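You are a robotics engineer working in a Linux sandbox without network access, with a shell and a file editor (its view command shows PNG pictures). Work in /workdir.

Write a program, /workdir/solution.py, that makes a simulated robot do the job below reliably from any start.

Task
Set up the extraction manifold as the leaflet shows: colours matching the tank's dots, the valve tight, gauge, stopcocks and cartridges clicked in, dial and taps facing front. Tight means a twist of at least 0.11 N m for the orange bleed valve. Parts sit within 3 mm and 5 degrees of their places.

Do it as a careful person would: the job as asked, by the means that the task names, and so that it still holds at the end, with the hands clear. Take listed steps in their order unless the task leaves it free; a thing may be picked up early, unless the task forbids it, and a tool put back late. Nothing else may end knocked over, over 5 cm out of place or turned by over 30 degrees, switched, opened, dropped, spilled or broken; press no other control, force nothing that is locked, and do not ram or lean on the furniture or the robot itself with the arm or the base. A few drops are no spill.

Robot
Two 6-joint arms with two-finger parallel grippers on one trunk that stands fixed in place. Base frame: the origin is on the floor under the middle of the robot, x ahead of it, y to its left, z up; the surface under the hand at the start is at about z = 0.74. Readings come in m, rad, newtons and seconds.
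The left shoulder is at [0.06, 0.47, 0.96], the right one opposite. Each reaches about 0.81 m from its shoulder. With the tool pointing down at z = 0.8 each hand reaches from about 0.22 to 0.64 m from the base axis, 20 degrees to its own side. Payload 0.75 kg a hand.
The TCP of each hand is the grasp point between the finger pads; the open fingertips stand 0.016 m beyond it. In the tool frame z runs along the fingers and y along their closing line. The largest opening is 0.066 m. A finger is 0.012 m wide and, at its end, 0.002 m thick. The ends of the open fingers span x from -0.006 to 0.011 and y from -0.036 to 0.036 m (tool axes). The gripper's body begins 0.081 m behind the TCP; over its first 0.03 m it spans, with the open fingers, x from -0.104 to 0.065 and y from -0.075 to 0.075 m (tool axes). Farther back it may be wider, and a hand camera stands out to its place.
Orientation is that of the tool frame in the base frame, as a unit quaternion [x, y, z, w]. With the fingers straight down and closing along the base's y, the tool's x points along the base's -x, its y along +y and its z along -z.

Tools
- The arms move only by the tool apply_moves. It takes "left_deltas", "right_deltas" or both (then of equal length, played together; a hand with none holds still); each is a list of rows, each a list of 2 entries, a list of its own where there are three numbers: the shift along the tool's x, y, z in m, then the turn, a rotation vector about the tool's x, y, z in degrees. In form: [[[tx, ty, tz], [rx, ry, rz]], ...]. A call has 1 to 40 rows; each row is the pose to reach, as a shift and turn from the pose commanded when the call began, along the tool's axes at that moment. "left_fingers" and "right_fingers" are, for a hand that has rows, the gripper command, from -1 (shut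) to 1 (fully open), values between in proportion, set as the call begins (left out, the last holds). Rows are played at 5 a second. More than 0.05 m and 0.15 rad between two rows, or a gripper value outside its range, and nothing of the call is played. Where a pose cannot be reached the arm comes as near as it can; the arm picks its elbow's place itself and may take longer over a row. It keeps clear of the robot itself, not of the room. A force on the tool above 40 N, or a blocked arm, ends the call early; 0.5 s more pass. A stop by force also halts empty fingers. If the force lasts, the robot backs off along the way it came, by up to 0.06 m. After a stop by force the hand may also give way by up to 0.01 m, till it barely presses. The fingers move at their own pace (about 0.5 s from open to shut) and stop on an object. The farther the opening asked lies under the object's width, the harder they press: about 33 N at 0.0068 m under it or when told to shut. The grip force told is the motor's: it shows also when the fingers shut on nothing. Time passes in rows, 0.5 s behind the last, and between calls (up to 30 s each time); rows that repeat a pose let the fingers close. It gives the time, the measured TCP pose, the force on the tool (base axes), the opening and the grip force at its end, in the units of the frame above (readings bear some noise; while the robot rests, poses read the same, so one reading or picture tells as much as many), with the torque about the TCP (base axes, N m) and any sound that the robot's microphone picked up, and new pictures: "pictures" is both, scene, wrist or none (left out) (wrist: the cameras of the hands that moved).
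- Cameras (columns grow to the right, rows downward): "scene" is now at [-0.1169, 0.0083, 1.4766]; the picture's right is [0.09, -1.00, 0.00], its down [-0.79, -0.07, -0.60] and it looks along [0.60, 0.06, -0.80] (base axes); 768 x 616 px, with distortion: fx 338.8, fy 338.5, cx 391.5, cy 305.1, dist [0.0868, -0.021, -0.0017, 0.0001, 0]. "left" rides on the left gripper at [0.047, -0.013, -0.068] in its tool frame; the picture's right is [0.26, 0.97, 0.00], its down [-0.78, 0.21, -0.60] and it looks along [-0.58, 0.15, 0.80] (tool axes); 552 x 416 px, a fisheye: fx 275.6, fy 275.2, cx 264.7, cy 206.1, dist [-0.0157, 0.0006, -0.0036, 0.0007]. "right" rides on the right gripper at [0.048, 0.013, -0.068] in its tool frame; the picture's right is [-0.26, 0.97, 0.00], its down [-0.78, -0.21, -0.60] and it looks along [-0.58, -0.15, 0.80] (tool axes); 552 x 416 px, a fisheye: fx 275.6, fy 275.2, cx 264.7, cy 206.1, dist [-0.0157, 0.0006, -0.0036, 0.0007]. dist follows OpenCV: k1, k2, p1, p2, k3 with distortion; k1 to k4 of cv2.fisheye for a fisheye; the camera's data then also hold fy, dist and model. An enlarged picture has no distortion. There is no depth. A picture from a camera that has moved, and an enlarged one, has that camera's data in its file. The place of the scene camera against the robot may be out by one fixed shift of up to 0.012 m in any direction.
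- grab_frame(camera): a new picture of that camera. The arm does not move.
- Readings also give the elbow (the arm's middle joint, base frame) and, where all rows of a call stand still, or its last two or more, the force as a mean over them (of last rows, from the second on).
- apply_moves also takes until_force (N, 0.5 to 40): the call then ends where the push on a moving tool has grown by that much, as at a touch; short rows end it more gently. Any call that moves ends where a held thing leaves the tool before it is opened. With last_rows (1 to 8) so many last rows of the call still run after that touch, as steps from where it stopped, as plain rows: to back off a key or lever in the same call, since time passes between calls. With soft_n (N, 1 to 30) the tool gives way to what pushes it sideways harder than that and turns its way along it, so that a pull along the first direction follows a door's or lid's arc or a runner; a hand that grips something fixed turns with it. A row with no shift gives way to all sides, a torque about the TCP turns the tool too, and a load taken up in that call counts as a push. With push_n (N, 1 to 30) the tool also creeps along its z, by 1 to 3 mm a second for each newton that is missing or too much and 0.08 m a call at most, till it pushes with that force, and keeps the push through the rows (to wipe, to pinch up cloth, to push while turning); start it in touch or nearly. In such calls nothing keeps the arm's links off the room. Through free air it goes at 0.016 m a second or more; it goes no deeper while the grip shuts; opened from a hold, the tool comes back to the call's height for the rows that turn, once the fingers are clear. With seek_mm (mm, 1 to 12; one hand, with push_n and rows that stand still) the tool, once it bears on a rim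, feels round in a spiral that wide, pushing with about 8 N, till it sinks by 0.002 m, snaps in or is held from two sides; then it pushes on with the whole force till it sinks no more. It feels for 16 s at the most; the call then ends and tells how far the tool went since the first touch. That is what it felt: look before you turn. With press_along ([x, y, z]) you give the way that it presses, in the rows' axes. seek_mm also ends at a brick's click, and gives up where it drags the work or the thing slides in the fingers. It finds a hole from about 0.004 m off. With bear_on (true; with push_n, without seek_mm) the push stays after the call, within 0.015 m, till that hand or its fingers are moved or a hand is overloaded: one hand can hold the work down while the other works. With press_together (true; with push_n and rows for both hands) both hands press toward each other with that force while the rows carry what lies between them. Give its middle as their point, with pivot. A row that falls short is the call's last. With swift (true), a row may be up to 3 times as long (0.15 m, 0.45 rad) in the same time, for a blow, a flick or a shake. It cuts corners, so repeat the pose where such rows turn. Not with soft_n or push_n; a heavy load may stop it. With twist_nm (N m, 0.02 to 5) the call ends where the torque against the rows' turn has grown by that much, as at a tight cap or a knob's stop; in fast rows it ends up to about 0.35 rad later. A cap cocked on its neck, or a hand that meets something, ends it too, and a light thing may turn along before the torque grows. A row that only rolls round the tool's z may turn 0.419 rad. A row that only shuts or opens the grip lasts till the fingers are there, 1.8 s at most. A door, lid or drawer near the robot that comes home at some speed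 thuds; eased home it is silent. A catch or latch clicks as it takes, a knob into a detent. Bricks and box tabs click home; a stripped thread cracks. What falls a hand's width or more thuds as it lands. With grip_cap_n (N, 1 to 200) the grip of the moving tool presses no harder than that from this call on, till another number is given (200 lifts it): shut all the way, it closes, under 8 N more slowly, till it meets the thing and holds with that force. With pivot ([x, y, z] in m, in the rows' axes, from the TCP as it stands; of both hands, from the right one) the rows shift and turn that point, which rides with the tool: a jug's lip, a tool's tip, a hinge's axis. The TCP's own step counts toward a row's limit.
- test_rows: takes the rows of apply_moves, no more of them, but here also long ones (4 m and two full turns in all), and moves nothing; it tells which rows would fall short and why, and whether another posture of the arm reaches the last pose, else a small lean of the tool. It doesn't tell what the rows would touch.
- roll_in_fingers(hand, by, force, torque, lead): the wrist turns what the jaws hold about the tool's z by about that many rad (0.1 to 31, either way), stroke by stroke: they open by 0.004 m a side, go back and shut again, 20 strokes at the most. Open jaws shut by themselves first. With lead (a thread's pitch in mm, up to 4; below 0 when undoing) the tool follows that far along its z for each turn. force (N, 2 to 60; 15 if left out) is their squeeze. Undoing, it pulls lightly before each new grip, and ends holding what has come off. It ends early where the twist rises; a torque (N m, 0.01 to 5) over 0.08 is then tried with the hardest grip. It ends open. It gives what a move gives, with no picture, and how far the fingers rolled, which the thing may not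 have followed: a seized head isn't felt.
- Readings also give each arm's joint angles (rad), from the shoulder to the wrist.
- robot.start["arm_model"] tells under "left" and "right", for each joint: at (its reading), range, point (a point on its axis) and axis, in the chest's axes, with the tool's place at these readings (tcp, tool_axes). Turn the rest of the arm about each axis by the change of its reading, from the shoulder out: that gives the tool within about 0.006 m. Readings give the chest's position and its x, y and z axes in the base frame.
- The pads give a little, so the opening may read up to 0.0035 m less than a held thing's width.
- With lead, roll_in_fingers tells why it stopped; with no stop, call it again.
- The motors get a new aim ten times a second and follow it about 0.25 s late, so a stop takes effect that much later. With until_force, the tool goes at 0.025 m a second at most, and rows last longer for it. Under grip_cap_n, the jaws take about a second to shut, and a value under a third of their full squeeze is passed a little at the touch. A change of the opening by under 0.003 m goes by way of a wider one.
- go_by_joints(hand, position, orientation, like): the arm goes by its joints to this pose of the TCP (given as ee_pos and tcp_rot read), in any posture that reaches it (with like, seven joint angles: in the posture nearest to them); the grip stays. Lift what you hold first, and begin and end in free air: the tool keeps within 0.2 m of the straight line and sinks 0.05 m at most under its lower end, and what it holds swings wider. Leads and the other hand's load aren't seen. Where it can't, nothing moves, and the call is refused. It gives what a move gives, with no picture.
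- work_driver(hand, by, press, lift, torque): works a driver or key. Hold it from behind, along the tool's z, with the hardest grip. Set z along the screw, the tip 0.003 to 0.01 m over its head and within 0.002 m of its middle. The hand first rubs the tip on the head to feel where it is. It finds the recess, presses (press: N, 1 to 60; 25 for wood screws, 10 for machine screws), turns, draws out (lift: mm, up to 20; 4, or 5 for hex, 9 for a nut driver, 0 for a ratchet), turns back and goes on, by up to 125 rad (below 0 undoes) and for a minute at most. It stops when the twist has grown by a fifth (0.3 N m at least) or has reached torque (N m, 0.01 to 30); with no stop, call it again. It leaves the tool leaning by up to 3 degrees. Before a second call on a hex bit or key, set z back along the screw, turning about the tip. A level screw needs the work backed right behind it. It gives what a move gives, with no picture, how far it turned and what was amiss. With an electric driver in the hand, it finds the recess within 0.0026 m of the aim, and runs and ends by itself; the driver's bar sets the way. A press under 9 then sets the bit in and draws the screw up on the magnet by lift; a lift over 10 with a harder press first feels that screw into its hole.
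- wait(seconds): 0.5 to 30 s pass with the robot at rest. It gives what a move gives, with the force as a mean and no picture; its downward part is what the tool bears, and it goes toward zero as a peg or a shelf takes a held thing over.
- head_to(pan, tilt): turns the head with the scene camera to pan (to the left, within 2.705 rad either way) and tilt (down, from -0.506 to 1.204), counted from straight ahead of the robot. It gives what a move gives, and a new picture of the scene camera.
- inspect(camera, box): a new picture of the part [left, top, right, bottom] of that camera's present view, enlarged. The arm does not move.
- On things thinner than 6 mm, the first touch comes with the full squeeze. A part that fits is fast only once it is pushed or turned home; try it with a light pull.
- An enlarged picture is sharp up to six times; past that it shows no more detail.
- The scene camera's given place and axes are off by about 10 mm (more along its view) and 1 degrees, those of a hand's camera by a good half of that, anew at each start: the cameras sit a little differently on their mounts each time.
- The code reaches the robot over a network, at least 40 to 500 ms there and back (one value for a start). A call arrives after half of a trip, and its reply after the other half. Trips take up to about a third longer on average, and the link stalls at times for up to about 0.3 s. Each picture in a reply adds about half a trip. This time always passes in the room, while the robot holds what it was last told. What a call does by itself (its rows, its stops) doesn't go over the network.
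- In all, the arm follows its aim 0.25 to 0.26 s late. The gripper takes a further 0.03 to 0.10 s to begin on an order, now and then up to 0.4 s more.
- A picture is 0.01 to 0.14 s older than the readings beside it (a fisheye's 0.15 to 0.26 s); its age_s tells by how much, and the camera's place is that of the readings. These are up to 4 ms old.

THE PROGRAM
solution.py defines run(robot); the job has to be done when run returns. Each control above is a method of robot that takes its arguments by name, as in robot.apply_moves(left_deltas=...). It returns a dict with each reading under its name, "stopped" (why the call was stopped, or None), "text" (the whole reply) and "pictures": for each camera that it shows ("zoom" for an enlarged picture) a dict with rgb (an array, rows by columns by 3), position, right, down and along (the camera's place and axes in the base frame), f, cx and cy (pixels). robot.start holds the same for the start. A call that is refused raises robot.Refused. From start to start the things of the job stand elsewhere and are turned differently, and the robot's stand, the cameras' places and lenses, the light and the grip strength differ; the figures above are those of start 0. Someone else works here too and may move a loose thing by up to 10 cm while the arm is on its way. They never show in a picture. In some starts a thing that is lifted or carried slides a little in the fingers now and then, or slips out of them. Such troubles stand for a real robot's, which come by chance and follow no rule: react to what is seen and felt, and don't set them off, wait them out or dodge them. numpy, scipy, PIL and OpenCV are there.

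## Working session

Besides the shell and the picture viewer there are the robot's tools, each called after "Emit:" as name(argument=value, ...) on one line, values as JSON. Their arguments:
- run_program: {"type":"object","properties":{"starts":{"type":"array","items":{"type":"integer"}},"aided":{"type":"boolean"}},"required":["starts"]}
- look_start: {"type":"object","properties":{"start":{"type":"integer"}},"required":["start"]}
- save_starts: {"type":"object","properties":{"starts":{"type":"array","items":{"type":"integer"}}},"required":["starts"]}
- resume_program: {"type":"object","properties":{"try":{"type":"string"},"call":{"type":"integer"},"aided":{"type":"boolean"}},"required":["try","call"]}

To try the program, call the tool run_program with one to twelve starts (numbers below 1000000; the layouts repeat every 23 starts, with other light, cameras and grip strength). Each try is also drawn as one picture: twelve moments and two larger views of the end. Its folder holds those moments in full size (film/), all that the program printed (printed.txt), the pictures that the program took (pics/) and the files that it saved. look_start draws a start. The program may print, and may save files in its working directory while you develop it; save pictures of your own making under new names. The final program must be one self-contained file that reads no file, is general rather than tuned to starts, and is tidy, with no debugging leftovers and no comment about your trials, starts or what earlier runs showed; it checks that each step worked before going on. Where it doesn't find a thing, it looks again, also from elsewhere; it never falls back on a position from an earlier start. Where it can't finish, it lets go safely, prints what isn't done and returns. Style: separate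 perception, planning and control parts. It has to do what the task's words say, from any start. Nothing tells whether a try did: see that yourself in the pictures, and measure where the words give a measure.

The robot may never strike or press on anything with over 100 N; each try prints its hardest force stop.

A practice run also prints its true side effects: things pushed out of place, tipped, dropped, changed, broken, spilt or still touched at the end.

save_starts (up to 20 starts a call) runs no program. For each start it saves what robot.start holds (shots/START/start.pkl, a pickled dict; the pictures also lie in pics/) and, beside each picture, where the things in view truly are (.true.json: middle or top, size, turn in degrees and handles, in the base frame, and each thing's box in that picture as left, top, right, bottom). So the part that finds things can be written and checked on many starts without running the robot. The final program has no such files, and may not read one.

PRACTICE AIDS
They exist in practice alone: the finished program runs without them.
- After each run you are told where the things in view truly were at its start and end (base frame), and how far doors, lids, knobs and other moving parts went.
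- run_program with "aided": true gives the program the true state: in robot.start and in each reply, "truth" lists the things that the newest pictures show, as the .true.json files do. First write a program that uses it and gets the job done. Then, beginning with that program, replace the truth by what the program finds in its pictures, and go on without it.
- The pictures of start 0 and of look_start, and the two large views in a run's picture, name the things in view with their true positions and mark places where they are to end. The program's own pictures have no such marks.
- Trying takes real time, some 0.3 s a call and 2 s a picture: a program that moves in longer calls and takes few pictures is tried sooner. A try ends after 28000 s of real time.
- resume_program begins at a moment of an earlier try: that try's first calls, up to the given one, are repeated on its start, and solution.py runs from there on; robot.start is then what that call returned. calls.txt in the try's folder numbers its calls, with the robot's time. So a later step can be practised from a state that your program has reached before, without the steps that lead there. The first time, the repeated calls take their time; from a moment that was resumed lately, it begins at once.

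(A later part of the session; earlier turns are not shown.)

```bash
cd /workdir; cat dev/src/f_world.py dev/src/f_zfind.py
```

```text
class Thing(Frame):
    """A thing in the room. It is sought by its main paint, in each of its attitudes."""

    def __init__(self, name, shape, paint=None, attitudes=()):
        super().__init__(shape=shape)
        self.name, self.paint, self.attitudes, self.found = name, paint, attitudes, paint is None
        self.bulky = shape.reach > 0.1

    def points(self):
        return apply(self.world, self.shape.hull)

    def middle(self):
        return apply(self.world, self.shape.middle)

    def moved(self, place, shift, turn):
        """The covariance of the thing's pose if it moved by about so many mm and degrees in the axes of a place."""
        A = carry(place, self.world)
        return A @ spread(shift, turn) @ A.T

    def slid(self, shift, turn):
        """The same, if it slid on what it stands on."""
        return self.moved(pose(self.middle()), (shift, shift, 0.1 + 0.02 * shift), (0.05, 0.05, turn))


class Part(Thing):
    """A thing that has a seat. It is fast once it has clicked or is tight, and sure once its attitude is beyond doubt."""

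    def __init__(self, kind, colour=None):
        name = f'{COLOURS[colour]} {kind.name}' if colour else kind.name
        attitudes = [rot_z(yaw) @ rest for rest in kind.rests
                     for yaw in (Kind.HEADINGS[:1] if kind.round and abs(rest[2, 2]) > 0.9 else Kind.HEADINGS) * DEG]
        super().__init__(name, kind.shape(colour), colour or kind.paint, attitudes)
        self.kind, self.colour = kind, colour
        self.seated = self.fast = self.sure = False
        self.shunned = []

    def slipped(self, amount):
        """The covariance of the held part's pose if it slipped between the fingertips by about so many mm."""
        pinch = self.parent.world @ pose(FINGERTIP - EZ * Kind.DEPTH)
        return self.moved(pinch, amount * np.array([1, 0.4, 1]), amount * np.array([1.5, 3, 1.5]))


class World:
    """All that is believed of the room, and the looks that improve it."""

    def __init__(self, link):
        start = link.robot.start
        self.belief = Belief()
        self.arms = {side: Arm(side, start, self.belief) for side in SIDES}
        link.arms = list(self.arms.values())
        self.camera = Frame()
        self.eyes = Eyes(link, {'scene': self.camera, **{side: arm.camera for side, arm in self.arms.items()}})
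        self.table = Thing('table', slab_shape((-550, 550), (-900, 900), (-40, 0), TABLE))
        self.table.state = pose((0.55, 0, TABLE_TOP))
        self.stand = Thing('stand', slab_shape((-300, 185), (-700, 700), (700, 840), ROBOT))
        self.back = Thing('leaflet and tub', slab_shape((205, 400), (-480, 330), (0, 300), GLASS), GLASS)
        facing = [rot_z(yaw * DEG) for yaw in range(-40, 41, 10)]
        self.tank = Thing('tank', tank_shape(), WHITE, facing)
        self.tray = Thing('tray', tray_shape(), GREY, facing)
        self.mat = Thing('mat', mat_shape(), GREY, facing)
        self.back.parent = self.tank
        self.parts = {}
        for kind in make_kinds().values():
            for colour in COLOURS if kind.name in ('tube', 'stopcock', 'cartridge') else [None]:
                self.parts[kind.name, colour] = Part(kind, colour)

    def things(self, besides=None):
        fixed = [self.table, self.stand, self.back, self.tank, self.tray, self.mat]
        return [thing for thing in fixed + list(self.parts.values()) if thing.found and thing is not besides]

    def scenery(self):
        return self.things() + [piece for arm in self.arms.values() for piece in arm.body]

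    def of_kind(self, name):
        return [part for part in self.parts.values() if part.kind.name == name]

    def load(self, side):
        return next((part for part in self.parts.values() if part.parent is self.arms[side].tool), None)

    def holder(self, part):
        return next((side for side, arm in self.arms.items() if part.parent is arm.tool), None)

    def inland(self, points):
        """How far points are from the edge of the table; below zero beyond it."""
        return (self.table.shape.high - np.abs(apply(inv(self.table.world), points)))[..., :2].min(-1)

    def put(self, thing, place, cov):
        """Forget what was known of the thing's pose, and believe this."""
        thing.state, thing.parent, thing.found = place.copy(), None, True
        self.belief.doubt(thing, cov, keep=0)

    def lose(self, part):
        self.put(part, part.world, spread(100, 60))
        part.found = part.seated = part.sure = False

    def carrier(self, part):
        """What a part sits on in the end, and its pose there."""
        y, rack = SEATS.get(part.colour, 0), self.parts['rack', None]
        carrier, y, z = {
            'valve': (self.tank, PORT_Y, PORT_TOP - 11),
            'gauge': (self.tank, -PORT_Y, PORT_TOP - 11),
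            'rack': (self.tank, 0, TANK_FLOOR),
            'tube': (rack, y * np.sign(rack.world[1, 1]), RACK_FLOOR),
            'lid': (self.tank, 0, RIM - LID_SKIRT),
            'stopcock': (self.parts['lid', None], y, LID_PORT - 5.8),
            'cartridge': (self.parts.get(('stopcock', part.colour)), 0, STOPCOCK_TOP - 7)}[part.kind.name]
        return carrier, pose((0, y * MM, z * MM))

    def seat(self, part):
        carrier, local = self.carrier(part)
        return carrier.world @ local

    def misfit(self, part):
        """How far a part is off its seat: sideways, upward, in tilt and in turn."""
        D = inv(self.seat(part)) @ part.world
        turn = 0.0 if part.kind.round else min(wrap(math.atan2(D[1, 0], D[0, 0]) - part.kind.yaws), key=abs)
        return norm(apply(D, EZ * part.kind.depth / 2)[:2]), D[2, 3], angle_between(D[:3, 2], EZ), turn

    def accept(self, part):
        """The part is seated: it is where its seat lets it be, and rides on its carrier from now on."""
        carrier, turn = self.carrier(part)[0], inv(self.seat(part)) @ part.world
        wanted = self.seat(part) @ pose(rotation=rot_z(math.atan2(turn[1, 0], turn[0, 0])))
        play = {'rack': (3, 0.1), 'tube': (1, 1.5), 'lid': (0.8, 0.1)}.get(part.kind.name, (0.3, 0.7))
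        self.belief.observe(part, carrier, part.world, wanted, spread((play[0], play[0], 0.4), (play[1], play[1], 30)))
        self.belief.attach(part, carrier)
        part.seated = True

    def study(self, targets, cameras, aim=None, cases=({},), besides=(), least=0.4):
        """Look at the targets, and at some things besides, and correct what is believed. False where they are not seen.

        Each case tells, as a covariance for each, how things may have moved unseen. The first cases are the likelier.
        """
        belief, sightings = self.belief, []
        aim = np.vstack([thing.points() for thing in targets]) if aim is None else aim
        for name in cameras:
            unsure = belief.between(targets[0], self.eyes.cameras[name], pose(aim.mean(0)))
            first, last = (math.sqrt((unsure + case.get(targets[0], 0)).diagonal()[:3].max()) for case in (cases[0], cases[-1]))
            view = self.eyes.zoom(name, aim, max(8 * MM + 2 * first, last))
            if view:
                sightings.append((view, [*targets, *besides, *(self.arms[name].fingers if name in self.arms else [])]))
        known, best = belief.cov, (least, None, None)
        for k, case in enumerate(cases):
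            belief.cov = known.copy()
            for thing, cov in case.items():
                belief.doubt(thing, cov)
            fit = Fit(belief, sightings, self.scenery()).hunt().run()
            first, *rest = (fit.support(thing) for thing in targets)
            worth = min([first[0]] + [1.5 * share for share, count in rest if count >= 12])
            worth -= 0.05 * k + 0.1 * max(fit.surprise() - 6, 0)
            fit.undo()
            if worth > best[0]:
                best = worth, fit, belief.cov
            if best[0] > 0.7:
                break
        belief.cov = best[2] if best[1] else known
        if best[1]:
            best[1].keep()
        return best[1] is not None

    def study_fingers(self, side):
        """Learn how the hand's camera sits from where it sees the fingers."""
        arm = self.arms[side]
        aim = np.vstack([apply(finger.world, finger.shape.corners[0]) for finger in arm.fingers])
        fit = Fit(self.belief, [(self.eyes.zoom(side, aim, 12 * MM), arm.fingers)], arm.fingers).hunt(3000).run((20, 14, 9, 5, 4))
        fit.keep() if min(fit.support(finger)[0] for finger in arm.fingers) > 0.6 else fit.undo()


class Finder:
    """Looks for things whose places are not known."""

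    FIELD = np.array([(x, y, TABLE_TOP + z) for x in (0.22, 0.78) for y in (-0.75, 0.75) for z in (0, 0.1)])

    def __init__(self, world):
        self.world = world

    def allowed(self, points):
        """Where a thing may be: over the table, and short of the leaflet and the tub."""
        inside = (self.world.inland(points) > 10 * MM) & (points[..., 0] < 0.85)
        if self.world.tank.found:
            own = apply(inv(self.world.tank.world), points)[..., :2]
            inside &= ~((own > self.world.back.shape.low[:2]) & (own[..., 1:] < self.world.back.shape.high[1])).all(-1)
        return inside

    def floor(self, thing, points):
        """The height of what the thing would rest on at each point."""
        world, heights = self.world, np.full(len(points), TABLE_TOP)
        if thing in (world.tank, world.tray, world.mat):
            return heights + (BOARD + thing.shape.low[2]) * (thing is not world.tank)
        for other in world.things(thing):
            if other in (world.tray, world.mat) or (other.bulky and other.attitudes and not thing.bulky):
                heights = np.maximum(heights, other.world[2, 3] + other.shape.deck(apply(inv(other.world), points)))
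        return heights

    def settle(self, thing, place, eye):
        """The place, moved along the line of sight until the thing rests."""
        middle, lowest = apply(place, thing.shape.middle), apply(place, thing.shape.hull)[:, 2].min()
        levels = TABLE_TOP + np.arange(0.14, -0.001, -0.002)
        shifts = np.outer((levels - lowest) / (middle - eye)[2], middle - eye)
        feet = apply(place, thing.shape.hull[:8]) if thing.bulky else middle[None]
        floors = self.floor(thing, (shifts[:, None] + feet).reshape(-1, 3)).reshape(len(levels), -1).mean(1)
        level = floors[np.argmax(np.abs(floors - levels) < 1.01 * MM)] if not thing.bulky else floors[-3]
        return shifted(place, (middle - eye) * (level - lowest) / (middle - eye)[2])

    def odds(self, thing, place):
        """A part likelier stands than lies, and likeliest in a holder."""
        tray = self.world.tray
        if place[2, 2] < 0.9:
            return 1.0 if place[2, 2] > -0.9 else 0.8
        held = tray.found and np.linalg.norm(apply(tray.world, tray.shape.base) - place[:3, 3], axis=1).min() < 4 * MM
        return 1.4 if held else 1.1

    def guesses(self, chart, thing, pixel, slide, every):
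        """The thing's likeliest places round a pixel, the best first, each after how much it explains."""
        heart, eye, found = thing.shape.heart(thing.paint), chart.view.camera.world[:3, 3], []
        for R in thing.attitudes[::every]:
            height = TABLE_TOP + BOARD + R[2] @ heart - (thing.shape.hull @ R[2]).min()
            place = pose(chart.view.at_height(pixel, height) - R @ heart, R)
            found.append(chart.rate(thing, place, slide * thing.shape.reach))
        found.sort(key=lambda guess: -guess[0] * self.odds(thing, guess[2]))
        step = 1.9 / chart.span(1, found[0][2][:3, 3])
        found = [chart.rate(thing, self.settle(thing, place, eye), step) for _, _, place in found[:12 // every]]
        return sorted(found, key=lambda guess: -guess[0] * self.odds(thing, guess[2]))

    def suppose(self, thing, place, camera):
        """Believe that the thing rests about here, as the camera saw it."""
        world = self.world
        world.put(thing, place, spread(1000, 60))
        middle = thing.middle()
        ray = pose(middle, frame_along(middle - camera.world[:3, 3]))
        across = 5 if thing.bulky else 1.5
        world.belief.observe(thing, camera, ray, ray, spread((across, across, 1000), 60))
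        if not isinstance(thing, Part):
            doubt = spread((1000, 1000, 0.3), (0.1, 0.1, 4))
        elif thing.bulky:
            doubt = spread((1000, 1000, 4), (4, 4, 5))
        elif abs(place[2, 2]) > 0.9:
            doubt = spread((1000, 1000, 1), (1.5, 1.5, 10))
        else:
            doubt = spread((1000, 1000, 2), (12, 5, 8))
        level = pose(middle, frame_along(EZ, place[:3, 2]))
        world.belief.observe(thing, None, level, level, doubt)

    def pin(self, thing, view, pixel):
        """Fit the likeliest places in a near view, and believe the best if it is good enough."""
        world = self.world
        others = [other for other in world.scenery() if other is not thing]
        grain = thing.shape.reach / (40 if thing.bulky else 25) * view.f / norm(view.at_height(pixel, TABLE_TOP) - view.camera.world[:3, 3])
        chart, tried, best = Chart(view, others, max(grain, 2)), [], (0, None)
        for gain, share, place in self.guesses(chart, thing, pixel, 0.2 if thing.bulky else 0.6, 1):
            if len(tried) == 4 or 2.5 * gain < best[0] or share < 0.03:
                break
            if all(norm(step_between(place, other) / [0.02, 0.02, 0.02, 0.45, 0.45, 0.45]) > 1 for other in tried):
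                tried.append(place)
                self.suppose(thing, place, view.camera)
                fit = Fit(world.belief, [(view, [thing])], others + [thing]).hunt(500).run()
                seen, odds, support = inv(view.camera.world) @ thing.world, self.odds(thing, thing.world), fit.support(thing)[0]
                fit.undo()
                gain, share, _ = chart.rate(thing, view.camera.world @ seen)
                worth = gain * (0.5 + support) * odds
                if share > 0.1 and support > 0.45 and share + support > 0.8 and worth > best[0]:
                    best = worth, place
        thing.found = best[1] is not None
        if thing.found:
            self.suppose(thing, best[1], view.camera)
            Fit(world.belief, [(view, [thing])], others + [thing]).hunt(500).run().keep()
        return thing.found

    def find(self, thing, camera, wide):
        """Look for a thing in a wide view, then closely where it seems to be."""
        world = self.world
        thing.found = False
        chart = Chart(wide, world.scenery(), 3 if thing.bulky else 1.5)
        every = max(1, len(thing.attitudes) // 24)
        found = [self.guesses(chart, thing, pixel, 0.8, every)[0] for pixel in chart.spots(thing, self.allowed)]
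        tried = []
        for _, share, place in sorted(found, key=lambda guess: -guess[0] * guess[1] ** 2):
            heart = apply(place, thing.shape.heart(thing.paint))
            new = all(norm(heart - other) > 0.5 * thing.shape.reach for other in tried)
            if new and len(tried) < 4 and share > 0.05 and self.allowed(heart):
                tried.append(heart)
                view = world.eyes.zoom(camera, apply(place, thing.shape.hull), 30 * MM)
                if view and self.pin(thing, view, view.project(heart)):
                    return True
        return False

    def chart_table(self):
        world = self.world
        world.table.state, (x, y) = Chart(world.eyes.zoom('scene', self.FIELD), [], 3).table()
        world.table.shape = slab_shape((-x, x), (-y, y), (-40, 0), TABLE)

    def find_lost(self, camera, area):
        """Look over an area for all that is not found, the larger before the smaller."""
        world = self.world
        things = [world.tank, *world.of_kind('lid'), *world.of_kind('rack'), world.tray, world.mat]
        things += [part for name in ('valve', 'cartridge', 'stopcock', 'tube', 'gauge') for part in world.of_kind(name)]
        lost = [thing for thing in things if not thing.found]
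        wide = lost and world.eyes.zoom(camera, area)
        for thing in lost if wide else []:
            self.find(thing, camera, wide)

    def survey(self):
        """Find things from the scene camera: the tank first, then what is round it."""
        world = self.world
        if not world.tank.found:
            world.back.found = self.find(world.tank, 'scene', world.eyes.zoom('scene', self.FIELD))
        if world.tank.found:
            self.find_lost('scene', world.tank.world[:3, 3] + [[-0.22, -0.56, 0], [-0.22, 0.56, 0], [0.25, 0, 0.08]])
        self.find_lost('scene', self.FIELD)

    def review(self):
        """Check from the scene camera that the loose things are where they are believed to be; if not, seek them."""
        world = self.world
        for thing in (world.tank, world.tray, world.mat):
            riders = [part for part in world.parts.values() if part.seated and part.rides_on(thing)]
            cases = [{thing: thing.slid(shift, shift / 3)} for shift in (0.5, 8, 45)]
            thing.found = thing.found and world.study([thing], ['scene'], cases=cases, besides=riders, least=0.35)
        for part in world.parts.values():
            if part.found and not part.seated and not world.holder(part):
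                if not world.study([part], ['scene'], cases=[{part: part.slid(0.3, 1)}], least=0.35):
                    world.lose(part)
        self.survey()

    def try_seat(self, part):
        """Whether a lost part is seen in its seat."""
        world = self.world
        world.put(part, world.seat(part), spread(1000, 60))
        world.belief.observe(part, world.carrier(part)[0], part.world, part.world, spread((1, 1, 3), (2, 2, 15)))
        if not world.study([part], ['scene'], least=0.55):
            world.lose(part)
        return part.found
```

```bash
cd /workdir; cat dev/src/d_fit.py
```

```text
# ======================================================================================
# Perception: fitting shapes to pictures
# ======================================================================================


def ramp(value, low, high):
    return np.clip((value - low) / (high - low), 0, 1)


def paint_scores(rgb):
    """How much each pixel (0 to 1) looks like each paint; the paint is the last index."""
    hsv = cv2.cvtColor(np.ascontiguousarray(rgb, np.float32), cv2.COLOR_RGB2HSV)
    hue, sat, val = hsv[..., 0], hsv[..., 1], hsv[..., 2]

    def hue_near(middle, sure, possible):
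        return ramp(np.abs((hue - middle + 180) % 360 - 180), possible, sure)

    lit = ramp(val, 0.10, 0.18)
    out = np.empty(hue.shape + PAINTS.shape, np.float32)
    out[..., UNKNOWN] = out[..., HOLE] = out[..., GLASS] = 1
    out[..., RED] = hue_near(356, 11, 19) * ramp(sat, 0.3, 0.5) * lit
    out[..., ORANGE] = hue_near(21, 8, 15) * ramp(sat, 0.35, 0.55) * lit
    out[..., LIT_ORANGE] = hue_near(21, 10, 17) * ramp(sat, 0.15, 0.3) * lit
    out[..., YELLOW] = hue_near(46, 9, 16) * ramp(sat, 0.3, 0.5) * lit
    out[..., BRASS] = hue_near(42, 13, 22) * ramp(sat, 0.3, 0.5) * ramp(val, 0.06, 0.14)
    out[..., GREEN] = hue_near(135, 20, 33) * ramp(sat, 0.25, 0.45) * lit
    out[..., BLUE] = hue_near(225, 10, 17) * ramp(sat, 0.25, 0.55) * lit
    out[..., WHITE] = ramp(sat, 0.32, 0.2) * ramp(val, 0.35, 0.6)
    out[..., BLACK] = out[..., ROBOT] = ramp(val, 0.42, 0.24) * ramp(sat * val, 0.14, 0.07)
    out[..., GREY] = ramp(sat, 0.32, 0.2) * ramp(val, 0.68, 0.55) * ramp(val, 0.08, 0.16)
    out[..., MINT] = np.maximum(hue_near(140, 40, 65) * ramp(sat, 0.4, 0.28), ramp(sat, 0.2, 0.1)) * ramp(val, 0.35, 0.5)
    out[..., TABLE] = hue_near(209, 14, 25) * ramp(sat, 0.12, 0.22) * ramp(sat, 0.68, 0.55)
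    return out


def spread(shift, turn):
    """A pose's covariance from the deviations of its shift (mm) and its turn (degrees), each one number or three."""
    return np.diag(np.r_[np.broadcast_to(shift, 3) * MM, np.broadcast_to(turn, 3) * DEG] ** 2)


class Frame:
    """A pose that rides on a parent. A thing is a frame with a shape."""

    def __init__(self, local=None, parent=None, shape=None):
        self.state = np.eye(4) if local is None else local.copy()
        self.parent, self.shape = parent, shape

    @property
    def local(self):
        return self.state

    @property
    def world(self):
        return self.local if self.parent is None else self.parent.world @ self.local

    def line(self):
        """This frame and all that it rides on."""
        return [self] + (self.parent.line() if self.parent else [])

    def rides_on(self, other):
        return other in self.line()

    def nudge(self, step):
        self.state = nudged(self.state, step)

    def gain(self):
        """The frame's shift and turn, in its own axes, for each number of a nudge."""
        return np.eye(6)


class Joints(Frame):
    """The tool's pose by an arm's joint readings. What is unsure here are the readings' offsets."""

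    def __init__(self, chain, parent):
        super().__init__(parent=parent)
        self.chain, self.state, self.angles, self._known = chain, np.zeros(6), np.zeros(6), (None, None)

    @property
    def local(self):
        q = self.angles + self.state
        if not np.array_equal(q, self._known[0]):
            self._known = q, self.chain.forward(q)
        return self._known[1]

    def nudge(self, step):
        self.state = self.state + step

    def gain(self):
        return np.kron(np.eye(2), self.local[:3, :3].T) @ self.chain.jacobian(self.angles + self.state)


class Belief:
    """How unsure the frames are, all together: one covariance with six rows for each."""

    def __init__(self):
        self.frames, self.cov = [], np.zeros((0, 0))

    def rows(self, frames):
        return np.array([6 * self.frames.index(f) + k for f in frames for k in range(6)], int)

    def doubt(self, frame, cov, keep=1.0):
        """Keep this share of what is known of the frame's error, and add a new one."""
        if frame not in self.frames:
            self.frames.append(frame)
            self.cov = np.pad(self.cov, (0, 6))
        rows = self.rows([frame])
        self.cov[rows] *= keep
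        self.cov[:, rows] *= keep
        self.cov[np.ix_(rows, rows)] += cov

    def _sway(self, carrier, place):
        """How a place that rides on the carrier moves, in its own axes, with each of the unsure numbers."""
        out = np.zeros((6, len(self.cov)))
        for frame in carrier.line() if carrier else []:
            if frame in self.frames:
                out[:, self.rows([frame])] = carry(frame.world, place) @ frame.gain()
        return out

    def between(self, frame, other, place):
        """The covariance of a place on the frame as seen from the other frame."""
        sway = self._sway(frame, place) - self._sway(other, place)
        return sway @ self.cov @ sway.T

    def attach(self, frame, parent):
        """Let the frame ride on another parent from now on, without moving it."""
        place = frame.world
        change = np.eye(len(self.cov))
        change[self.rows([frame])] = self._sway(frame, place) - self._sway(parent, place)
        self.cov = change @ self.cov @ change.T
        frame.state, frame.parent = (inv(parent.world) @ place if parent else place), parent

    def learn(self, frames, step, cov):
        """These frames were nudged by the step and are now as sure as cov says; let the others follow."""
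        rows = self.rows(frames)
        before = self.cov[np.ix_(rows, rows)]
        gain = np.linalg.solve(before, self.cov[rows]).T
        for frame, follow in zip(self.frames, (gain @ step).reshape(-1, 6)):
            if frame not in frames:
                frame.nudge(follow)
        self.cov = self.cov - gain @ (before - cov) @ gain.T
        self.cov = (self.cov + self.cov.T) / 2

    def observe(self, frame, other, place, wanted, noise):
        """Learn that a place on the frame lies as wanted, seen from the other frame, within the noise."""
        sway = self._sway(frame, place) - self._sway(other, place)
        gain = self.cov @ sway.T @ np.linalg.inv(sway @ self.cov @ sway.T + noise)
        for each, step in zip(self.frames, (gain @ step_between(place, wanted)).reshape(-1, 6)):
            each.nudge(step)
        self.cov = self.cov - gain @ sway @ self.cov
        self.cov = (self.cov + self.cov.T) / 2


class View:
    """An enlarged picture (these have no distortion) and the frame of the camera that took it."""

    TABLE_COLOUR = np.array([0.44, 0.53, 0.62])

    def __init__(self, picture, camera, balance=1.0):
        self.image = (picture['rgb'] * (balance / 255)).astype(np.float32)
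        self.f, self.centre = picture['f'], np.array([picture['cx'], picture['cy']]) - 0.5
        self.size = np.array(self.image.shape[1::-1])
        self.camera = camera
        self._blurred, self._scores = {}, {}

    def crop(self, points, margin):
        """Keep only what lies within the margin round the points."""
        pixels = self.project(points)
        pad = 20 + self.f * margin / np.linalg.norm(points - self.camera.world[:3, 3], axis=1).min()
        low = np.clip(pixels.min(0) - pad, 0, self.size - 16).astype(int)
        high = np.clip(pixels.max(0) + pad, low + 16, self.size).astype(int)
        self.image, self.centre, self.size = self.image[low[1]:high[1], low[0]:high[0]].copy(), self.centre - low, high - low
        return self

    def project(self, points):
        p = apply(inv(self.camera.world), points)
        return self.centre + self.f * p[..., :2] / np.maximum(p[..., 2:], 1e-6)

    def rays(self, pixels):
        p = (np.asarray(pixels, float) - self.centre) / self.f
        return unit(np.concatenate([p, np.ones(p.shape[:-1] + (1,))], -1)) @ self.camera.world[:3, :3].T

    def at_height(self, pixels, z):
        eye, rays = self.camera.world[:3, 3], self.rays(pixels)
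        return eye + rays * (z - eye[2]) / rays[..., 2:]

    def holds(self, pixels, margin=0):
        return ((pixels >= margin) & (pixels <= self.size - 1 - margin)).all(-1)

    def colours(self, pixels, blur):
        blur = round(blur * 2) / 2
        if blur not in self._blurred:
            self._blurred[blur] = cv2.GaussianBlur(self.image, (0, 0), max(blur, 0.6))
        if pixels is None:
            return self._blurred[blur]
        return cv2.remap(self._blurred[blur], pixels.astype(np.float32), None, cv2.INTER_LINEAR,
                         borderMode=cv2.BORDER_REPLICATE)

    def balance(self, things):
        """The gain for each channel that gives the table its known colour."""
        pixels = np.mgrid[:self.size[0]:8, :self.size[1]:8].reshape(2, -1).T
        x, y, _ = self.at_height(pixels, TABLE_TOP).T
        pixels = pixels[(self.cast(things, pixels)[1] == TABLE) & (x > 0.3) & (x < 0.8) & (np.abs(y) < 0.5)]
        rgb = self.image[pixels[:, 1], pixels[:, 0]]
        if len(rgb) < 200:
            return np.ones(3)
        blueness = rgb[:, 2] - rgb[:, 0]
        return np.clip(self.TABLE_COLOUR / np.median(rgb[blueness >= np.median(blueness)], axis=0), 0.6, 1.6)

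    def paints_within(self, radius):
        """Coarse maps of where each paint is near, followed by maps of where something else is near."""
        cell = max(1, round(radius / 2))
        fine = max(1, min(cell, 2))
        if fine not in self._scores:
            self._scores[fine] = paint_scores(cv2.resize(self.colours(None, 0.6), None, fx=1 / fine, fy=1 / fine,
                                                         interpolation=cv2.INTER_AREA))
        scores = np.dstack([self._scores[fine], 1 - self._scores[fine]])
        scores = cv2.dilate(scores, np.ones((math.ceil(cell / fine),) * 2, np.uint8))
        scores = cv2.resize(scores, None, fx=fine / cell, fy=fine / cell, interpolation=cv2.INTER_NEAREST_EXACT)
        scores = cv2.GaussianBlur(cv2.dilate(scores, np.ones((3, 3), np.uint8)), (3, 3), 0)
        return cell, np.pad(scores, ((1, 1), (1, 1), (0, 0)), constant_values=0.2)

    def cast(self, things, pixels):
        """Distance, paint and index of the thing that each pixel should show."""
        eye, rays = self.camera.world[:3, 3], self.rays(pixels)
        depth, paint, owner = np.full(len(rays), np.inf), np.full(len(rays), UNKNOWN), np.full(len(rays), -1)
        for k, thing in enumerate(things):
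            T = inv(thing.world)
            own_eye, own_rays = apply(T, eye), rays @ T[:3, :3].T
            way = thing.shape.middle - own_eye
            near = np.flatnonzero(way @ way - np.maximum(own_rays @ way, 0) ** 2 < thing.shape.reach ** 2)
            if len(near):
                t, p = thing.shape.cast(own_eye, own_rays[near])
                front = t < depth[near]
                near = near[front]
                depth[near], paint[near], owner[near] = t[front], p[front], k
        return depth, paint, owner


class Edges:
    """The edge points of some things that a view should show, with the paints at their two sides."""

    def __init__(self, view, targets, things, spacing=9):
        self.view, self.targets = view, targets
        C = view.camera.world
        eye = C[:3, 3]
        found = []
        for k, thing in enumerate(targets):
            T = thing.world
            own, along = thing.shape.outline(apply(inv(T), eye), spacing / view.f)
            found.append(np.column_stack([own, apply(T, own), along @ T[:3, :3].T, np.full(len(own), k)]))
        found = np.vstack(found)
        index = np.flatnonzero(((found[:, 3:6] - eye) @ C[:3, 2] > 0.02) & view.holds(view.project(found[:, 3:6]), 4))
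        own, points, along, owner = np.hsplit(found[index], [3, 6, 9])
        pixels = view.project(points)
        normals = unit(view.project(points + along * 1e-5) - pixels)[:, ::-1] * [1, -1]
        distance = np.linalg.norm(points - eye, axis=1)
        gap = np.clip(0.35 * MM * view.f / distance, 1.5, 4)[:, None]
        depth, paint, _ = view.cast(things, np.vstack([pixels, pixels + gap * normals, pixels - gap * normals]))
        depth, paint = depth.reshape(3, -1), paint.reshape(3, -1)
        clear = (depth[0] > distance - 0.4 * MM) & (depth[1:].min(0) > distance - 2 * MM - 6 * gap[:, 0] * distance / view.f)
        keep = clear & (paint[1] != paint[2]) & ~np.isin(paint[1:], VAGUE).all(0)
        self.index, self.own, self.owner = index[keep], own[keep], owner[keep, 0].astype(int)
        self.points, self.pixels, self.normals = points[keep], pixels[keep], normals[keep]
        self.paints, self.scale = paint[1:, keep], view.f / distance[keep]

    def __len__(self):
        return len(self.points)

    def search(self, reach):
        """Look along the normals, so many pixels far, for the three likeliest edges at each point."""
        step = max(0.7, reach / 14)
        side = max(2, round(2.1 / step))
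        n = math.ceil(reach / step) + side
        line = self.pixels[:, None] + self.normals[:, None] * (np.arange(-n, n + 1) * step)[None, :, None]
        across = self.normals[:, None, ::-1] * [1.5, -1.5]
        rgb = sum(self.view.colours(line + s * across, 0.6 * step) for s in (-1, 0, 1)) / 3
        change = np.linalg.norm(rgb[:, 2:] - rgb[:, :-2], axis=2)
        level = rgb[:, 1:-1].max(2)
        scores, rows = paint_scores(rgb), np.arange(len(self))
        first, second = scores[rows, :, self.paints[0]], scores[rows, :, self.paints[1]]
        vague = np.isin(self.paints, VAGUE)[..., None]
        first, second = np.where(vague[0], 1 - 0.8 * second, first), np.where(vague[1], 1 - 0.8 * first, second)
        before, here, after = (change[:, side - 1 + k:change.shape[1] - side + 1 + k] for k in (-1, 0, 1))
        worth = (ramp(here / (0.15 + level[:, side - 1:level.shape[1] - side + 1]), 0.02, 0.2)
                 * (0.03 + first[:, 2 * side:]) * (0.15 + second[:, :-2 * side])
                 * (here > before) * (here >= after) * self.view.holds(line[:, side:-side], 2))
        worth = worth * np.sqrt(here / (here.max(1, keepdims=True) + 1e-6))
        best = np.argsort(-worth, axis=1)[:, :3]
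        before, here, after, self.worth = (np.take_along_axis(v, best, 1) for v in (before, here, after, worth))
        fine = np.clip(0.5 * (before - after) / np.minimum(before - 2 * here + after, -1e-9), -0.5, 0.5)
        self.offsets = (best - (n - side) + fine) * step

    def likeness(self, places, radius):
        """For each set of places of the points: how many find their two paints within the radius."""
        cell, maps = self.view.paints_within(radius)
        vague = np.isin(self.paints, VAGUE)
        wanted = np.where(vague, self.paints[::-1] + len(PAINTS), self.paints)
        found = 1
        for side, sign in enumerate((1, -1)):
            at = ((places + sign * 0.8 * radius * self.normals + 0.5) / cell + 1).astype(np.int32)
            found = found * maps[np.clip(at[..., 1], 0, maps.shape[0] - 1), np.clip(at[..., 0], 0, maps.shape[1] - 1), wanted[side]]
        return found.sum(-1)

    def slopes(self, frames, way=None):
        """How far each point moves along its normal (or another way in the picture) for a step of each frame."""
        C = self.view.camera.world
        p = apply(inv(C), self.points)
        way = self.normals if way is None else np.broadcast_to(way, self.normals.shape)
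        pull = np.column_stack([way, -(way * p[:, :2]).sum(1) / p[:, 2]])
        pull = (pull * self.view.f / p[:, 2:]) @ C[:3, :3].T
        columns = []
        for frame in frames:
            T = frame.world
            sign = np.array([t.rides_on(frame) for t in self.targets], float)[self.owner] - self.view.camera.rides_on(frame)
            own = pull @ T[:3, :3]
            columns.append(sign[:, None] * np.hstack([own, np.cross(apply(inv(T), self.points), own)]) @ frame.gain())
        return np.hstack(columns)


class Fit:
    """Moves the unsure frames until the shapes' edges lie on the edges in the pictures. Ends with keep or undo.

    A sighting is a view and the things to trace in it; any of the things given besides may hide them.
    """

    ALIKE = 5.0

    def __init__(self, belief, sightings, things):
        self.belief, self.sightings, self.things = belief, sightings, things
        carriers = {f for view, targets in sightings for end in [view.camera] + targets for f in end.line()}
        self.frames = [f for f in belief.frames if f in carriers]
        self.before = self.after = [f.state for f in self.frames]
        rows = belief.rows(self.frames)
        self.cov = belief.cov[np.ix_(rows, rows)]
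        self.prior = self.info = np.linalg.inv(self.cov)
        self.step, self.edges = np.zeros(len(rows)), []

    def _trace(self, spacing):
        return [e for e in (Edges(view, targets, self.things, spacing) for view, targets in self.sightings) if len(e) > 3]

    def _nudge(self, step):
        self.step = self.step + step
        for frame, own in zip(self.frames, step.reshape(-1, 6)):
            frame.nudge(own)
        self.after = [f.state for f in self.frames]

    def hunt(self, tries=1000):
        """A rough search through all that the belief allows, for when the edges may be far off."""
        edges = self._trace(14)
        if not edges:
            return self
        root = np.linalg.cholesky(self.cov)
        slopes = [np.stack([e.slopes(self.frames, way) for way in np.eye(2)], 1) @ root for e in edges]
        flat = np.concatenate(slopes).reshape(-1, len(root))
        sizes, ways = np.linalg.eigh(flat.T @ flat / len(flat))
        ways = ways[:, sizes > min(0.25, 0.5 * sizes[-1])]
        slopes = [s @ ways for s in slopes]
        ranges = [math.sqrt(np.median((s ** 2).sum((1, 2)))) for s in slopes]
        rng, best, width = np.random.default_rng(0), np.zeros((1, ways.shape[1])), 1.0
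        while width * max(ranges) > 5:
            draws = best[rng.integers(len(best), size=tries)] + width * rng.normal(size=(tries, best.shape[1]))
            draws = np.vstack([best, draws])
            score = -0.0015 * len(flat) * (draws ** 2).sum(1)
            for e, s, r in zip(edges, slopes, ranges):
                places = e.pixels + (draws @ s.reshape(-1, best.shape[1]).T).reshape(len(draws), -1, 2)
                score = score + e.likeness(places, max(3.0, 0.3 * width * r))
            best = draws[np.argsort(-score)[:12]]
            width, tries = width * 0.55, 400
        self._nudge(root @ ways @ best[0])
        return self

    def run(self, reaches=(14, 9, 5, 4)):
        """One round for each reach: how many pixels an edge may lie from where it is expected."""
        for reach in reaches:
            self.edges = self._trace(9)
            if self.edges:
                self._round(reach)
        return self

    def _round(self, reach):
        for e in self.edges:
            e.search(reach)
        J = np.vstack([e.slopes(self.frames) for e in self.edges])
        offsets, worth, scale = (np.concatenate([getattr(e, n) for e in self.edges]) for n in ('offsets', 'worth', 'scale'))
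        noise = np.hypot(max(0.45, reach / 20), 0.1 * MM * scale)
        step = np.zeros(len(self.step))
        for share in (0.6, 0.4, 0.25, 0.15, 0.1, 0.05, 0, 0):
            width = np.hypot(share * reach, 1.5 * noise)
            near = worth * np.exp(-0.5 * ((offsets - (J @ step)[:, None]) / width[:, None]) ** 2)
            total = near.sum(1)
            weight = total / (total + 0.12) / (self.ALIKE * (noise ** 2 + (0.2 * share * reach) ** 2))
            aim = (near * offsets).sum(1) / (total + 1e-12)
            self.info = self.prior + J.T @ (J * weight[:, None])
            step = np.linalg.solve(self.info, J.T @ (weight * aim) - self.prior @ self.step)
        self._nudge(step)
        for e, t in zip(self.edges, np.split(total, np.cumsum([len(e) for e in self.edges])[:-1])):
            e.matched = t > 0.12

    def support(self, thing):
        """The share of the thing's expected edge points that were found, and how many were expected."""
        found = [e.matched[e.owner == e.targets.index(thing)] for e in self.edges if thing in e.targets]
        found = np.concatenate(found) if found else np.zeros(0)
        return float(found.sum() / max(len(found), 1)), len(found)

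    def surprise(self):
        """By how many deviations the frames had to move."""
        return math.sqrt(self.step @ self.prior @ self.step)

    def keep(self):
        for frame, state in zip(self.frames, self.after):
            frame.state = state
        self.belief.learn(self.frames, self.step, np.linalg.inv(self.info))

    def undo(self):
        for frame, state in zip(self.frames, self.before):
            frame.state = state
```

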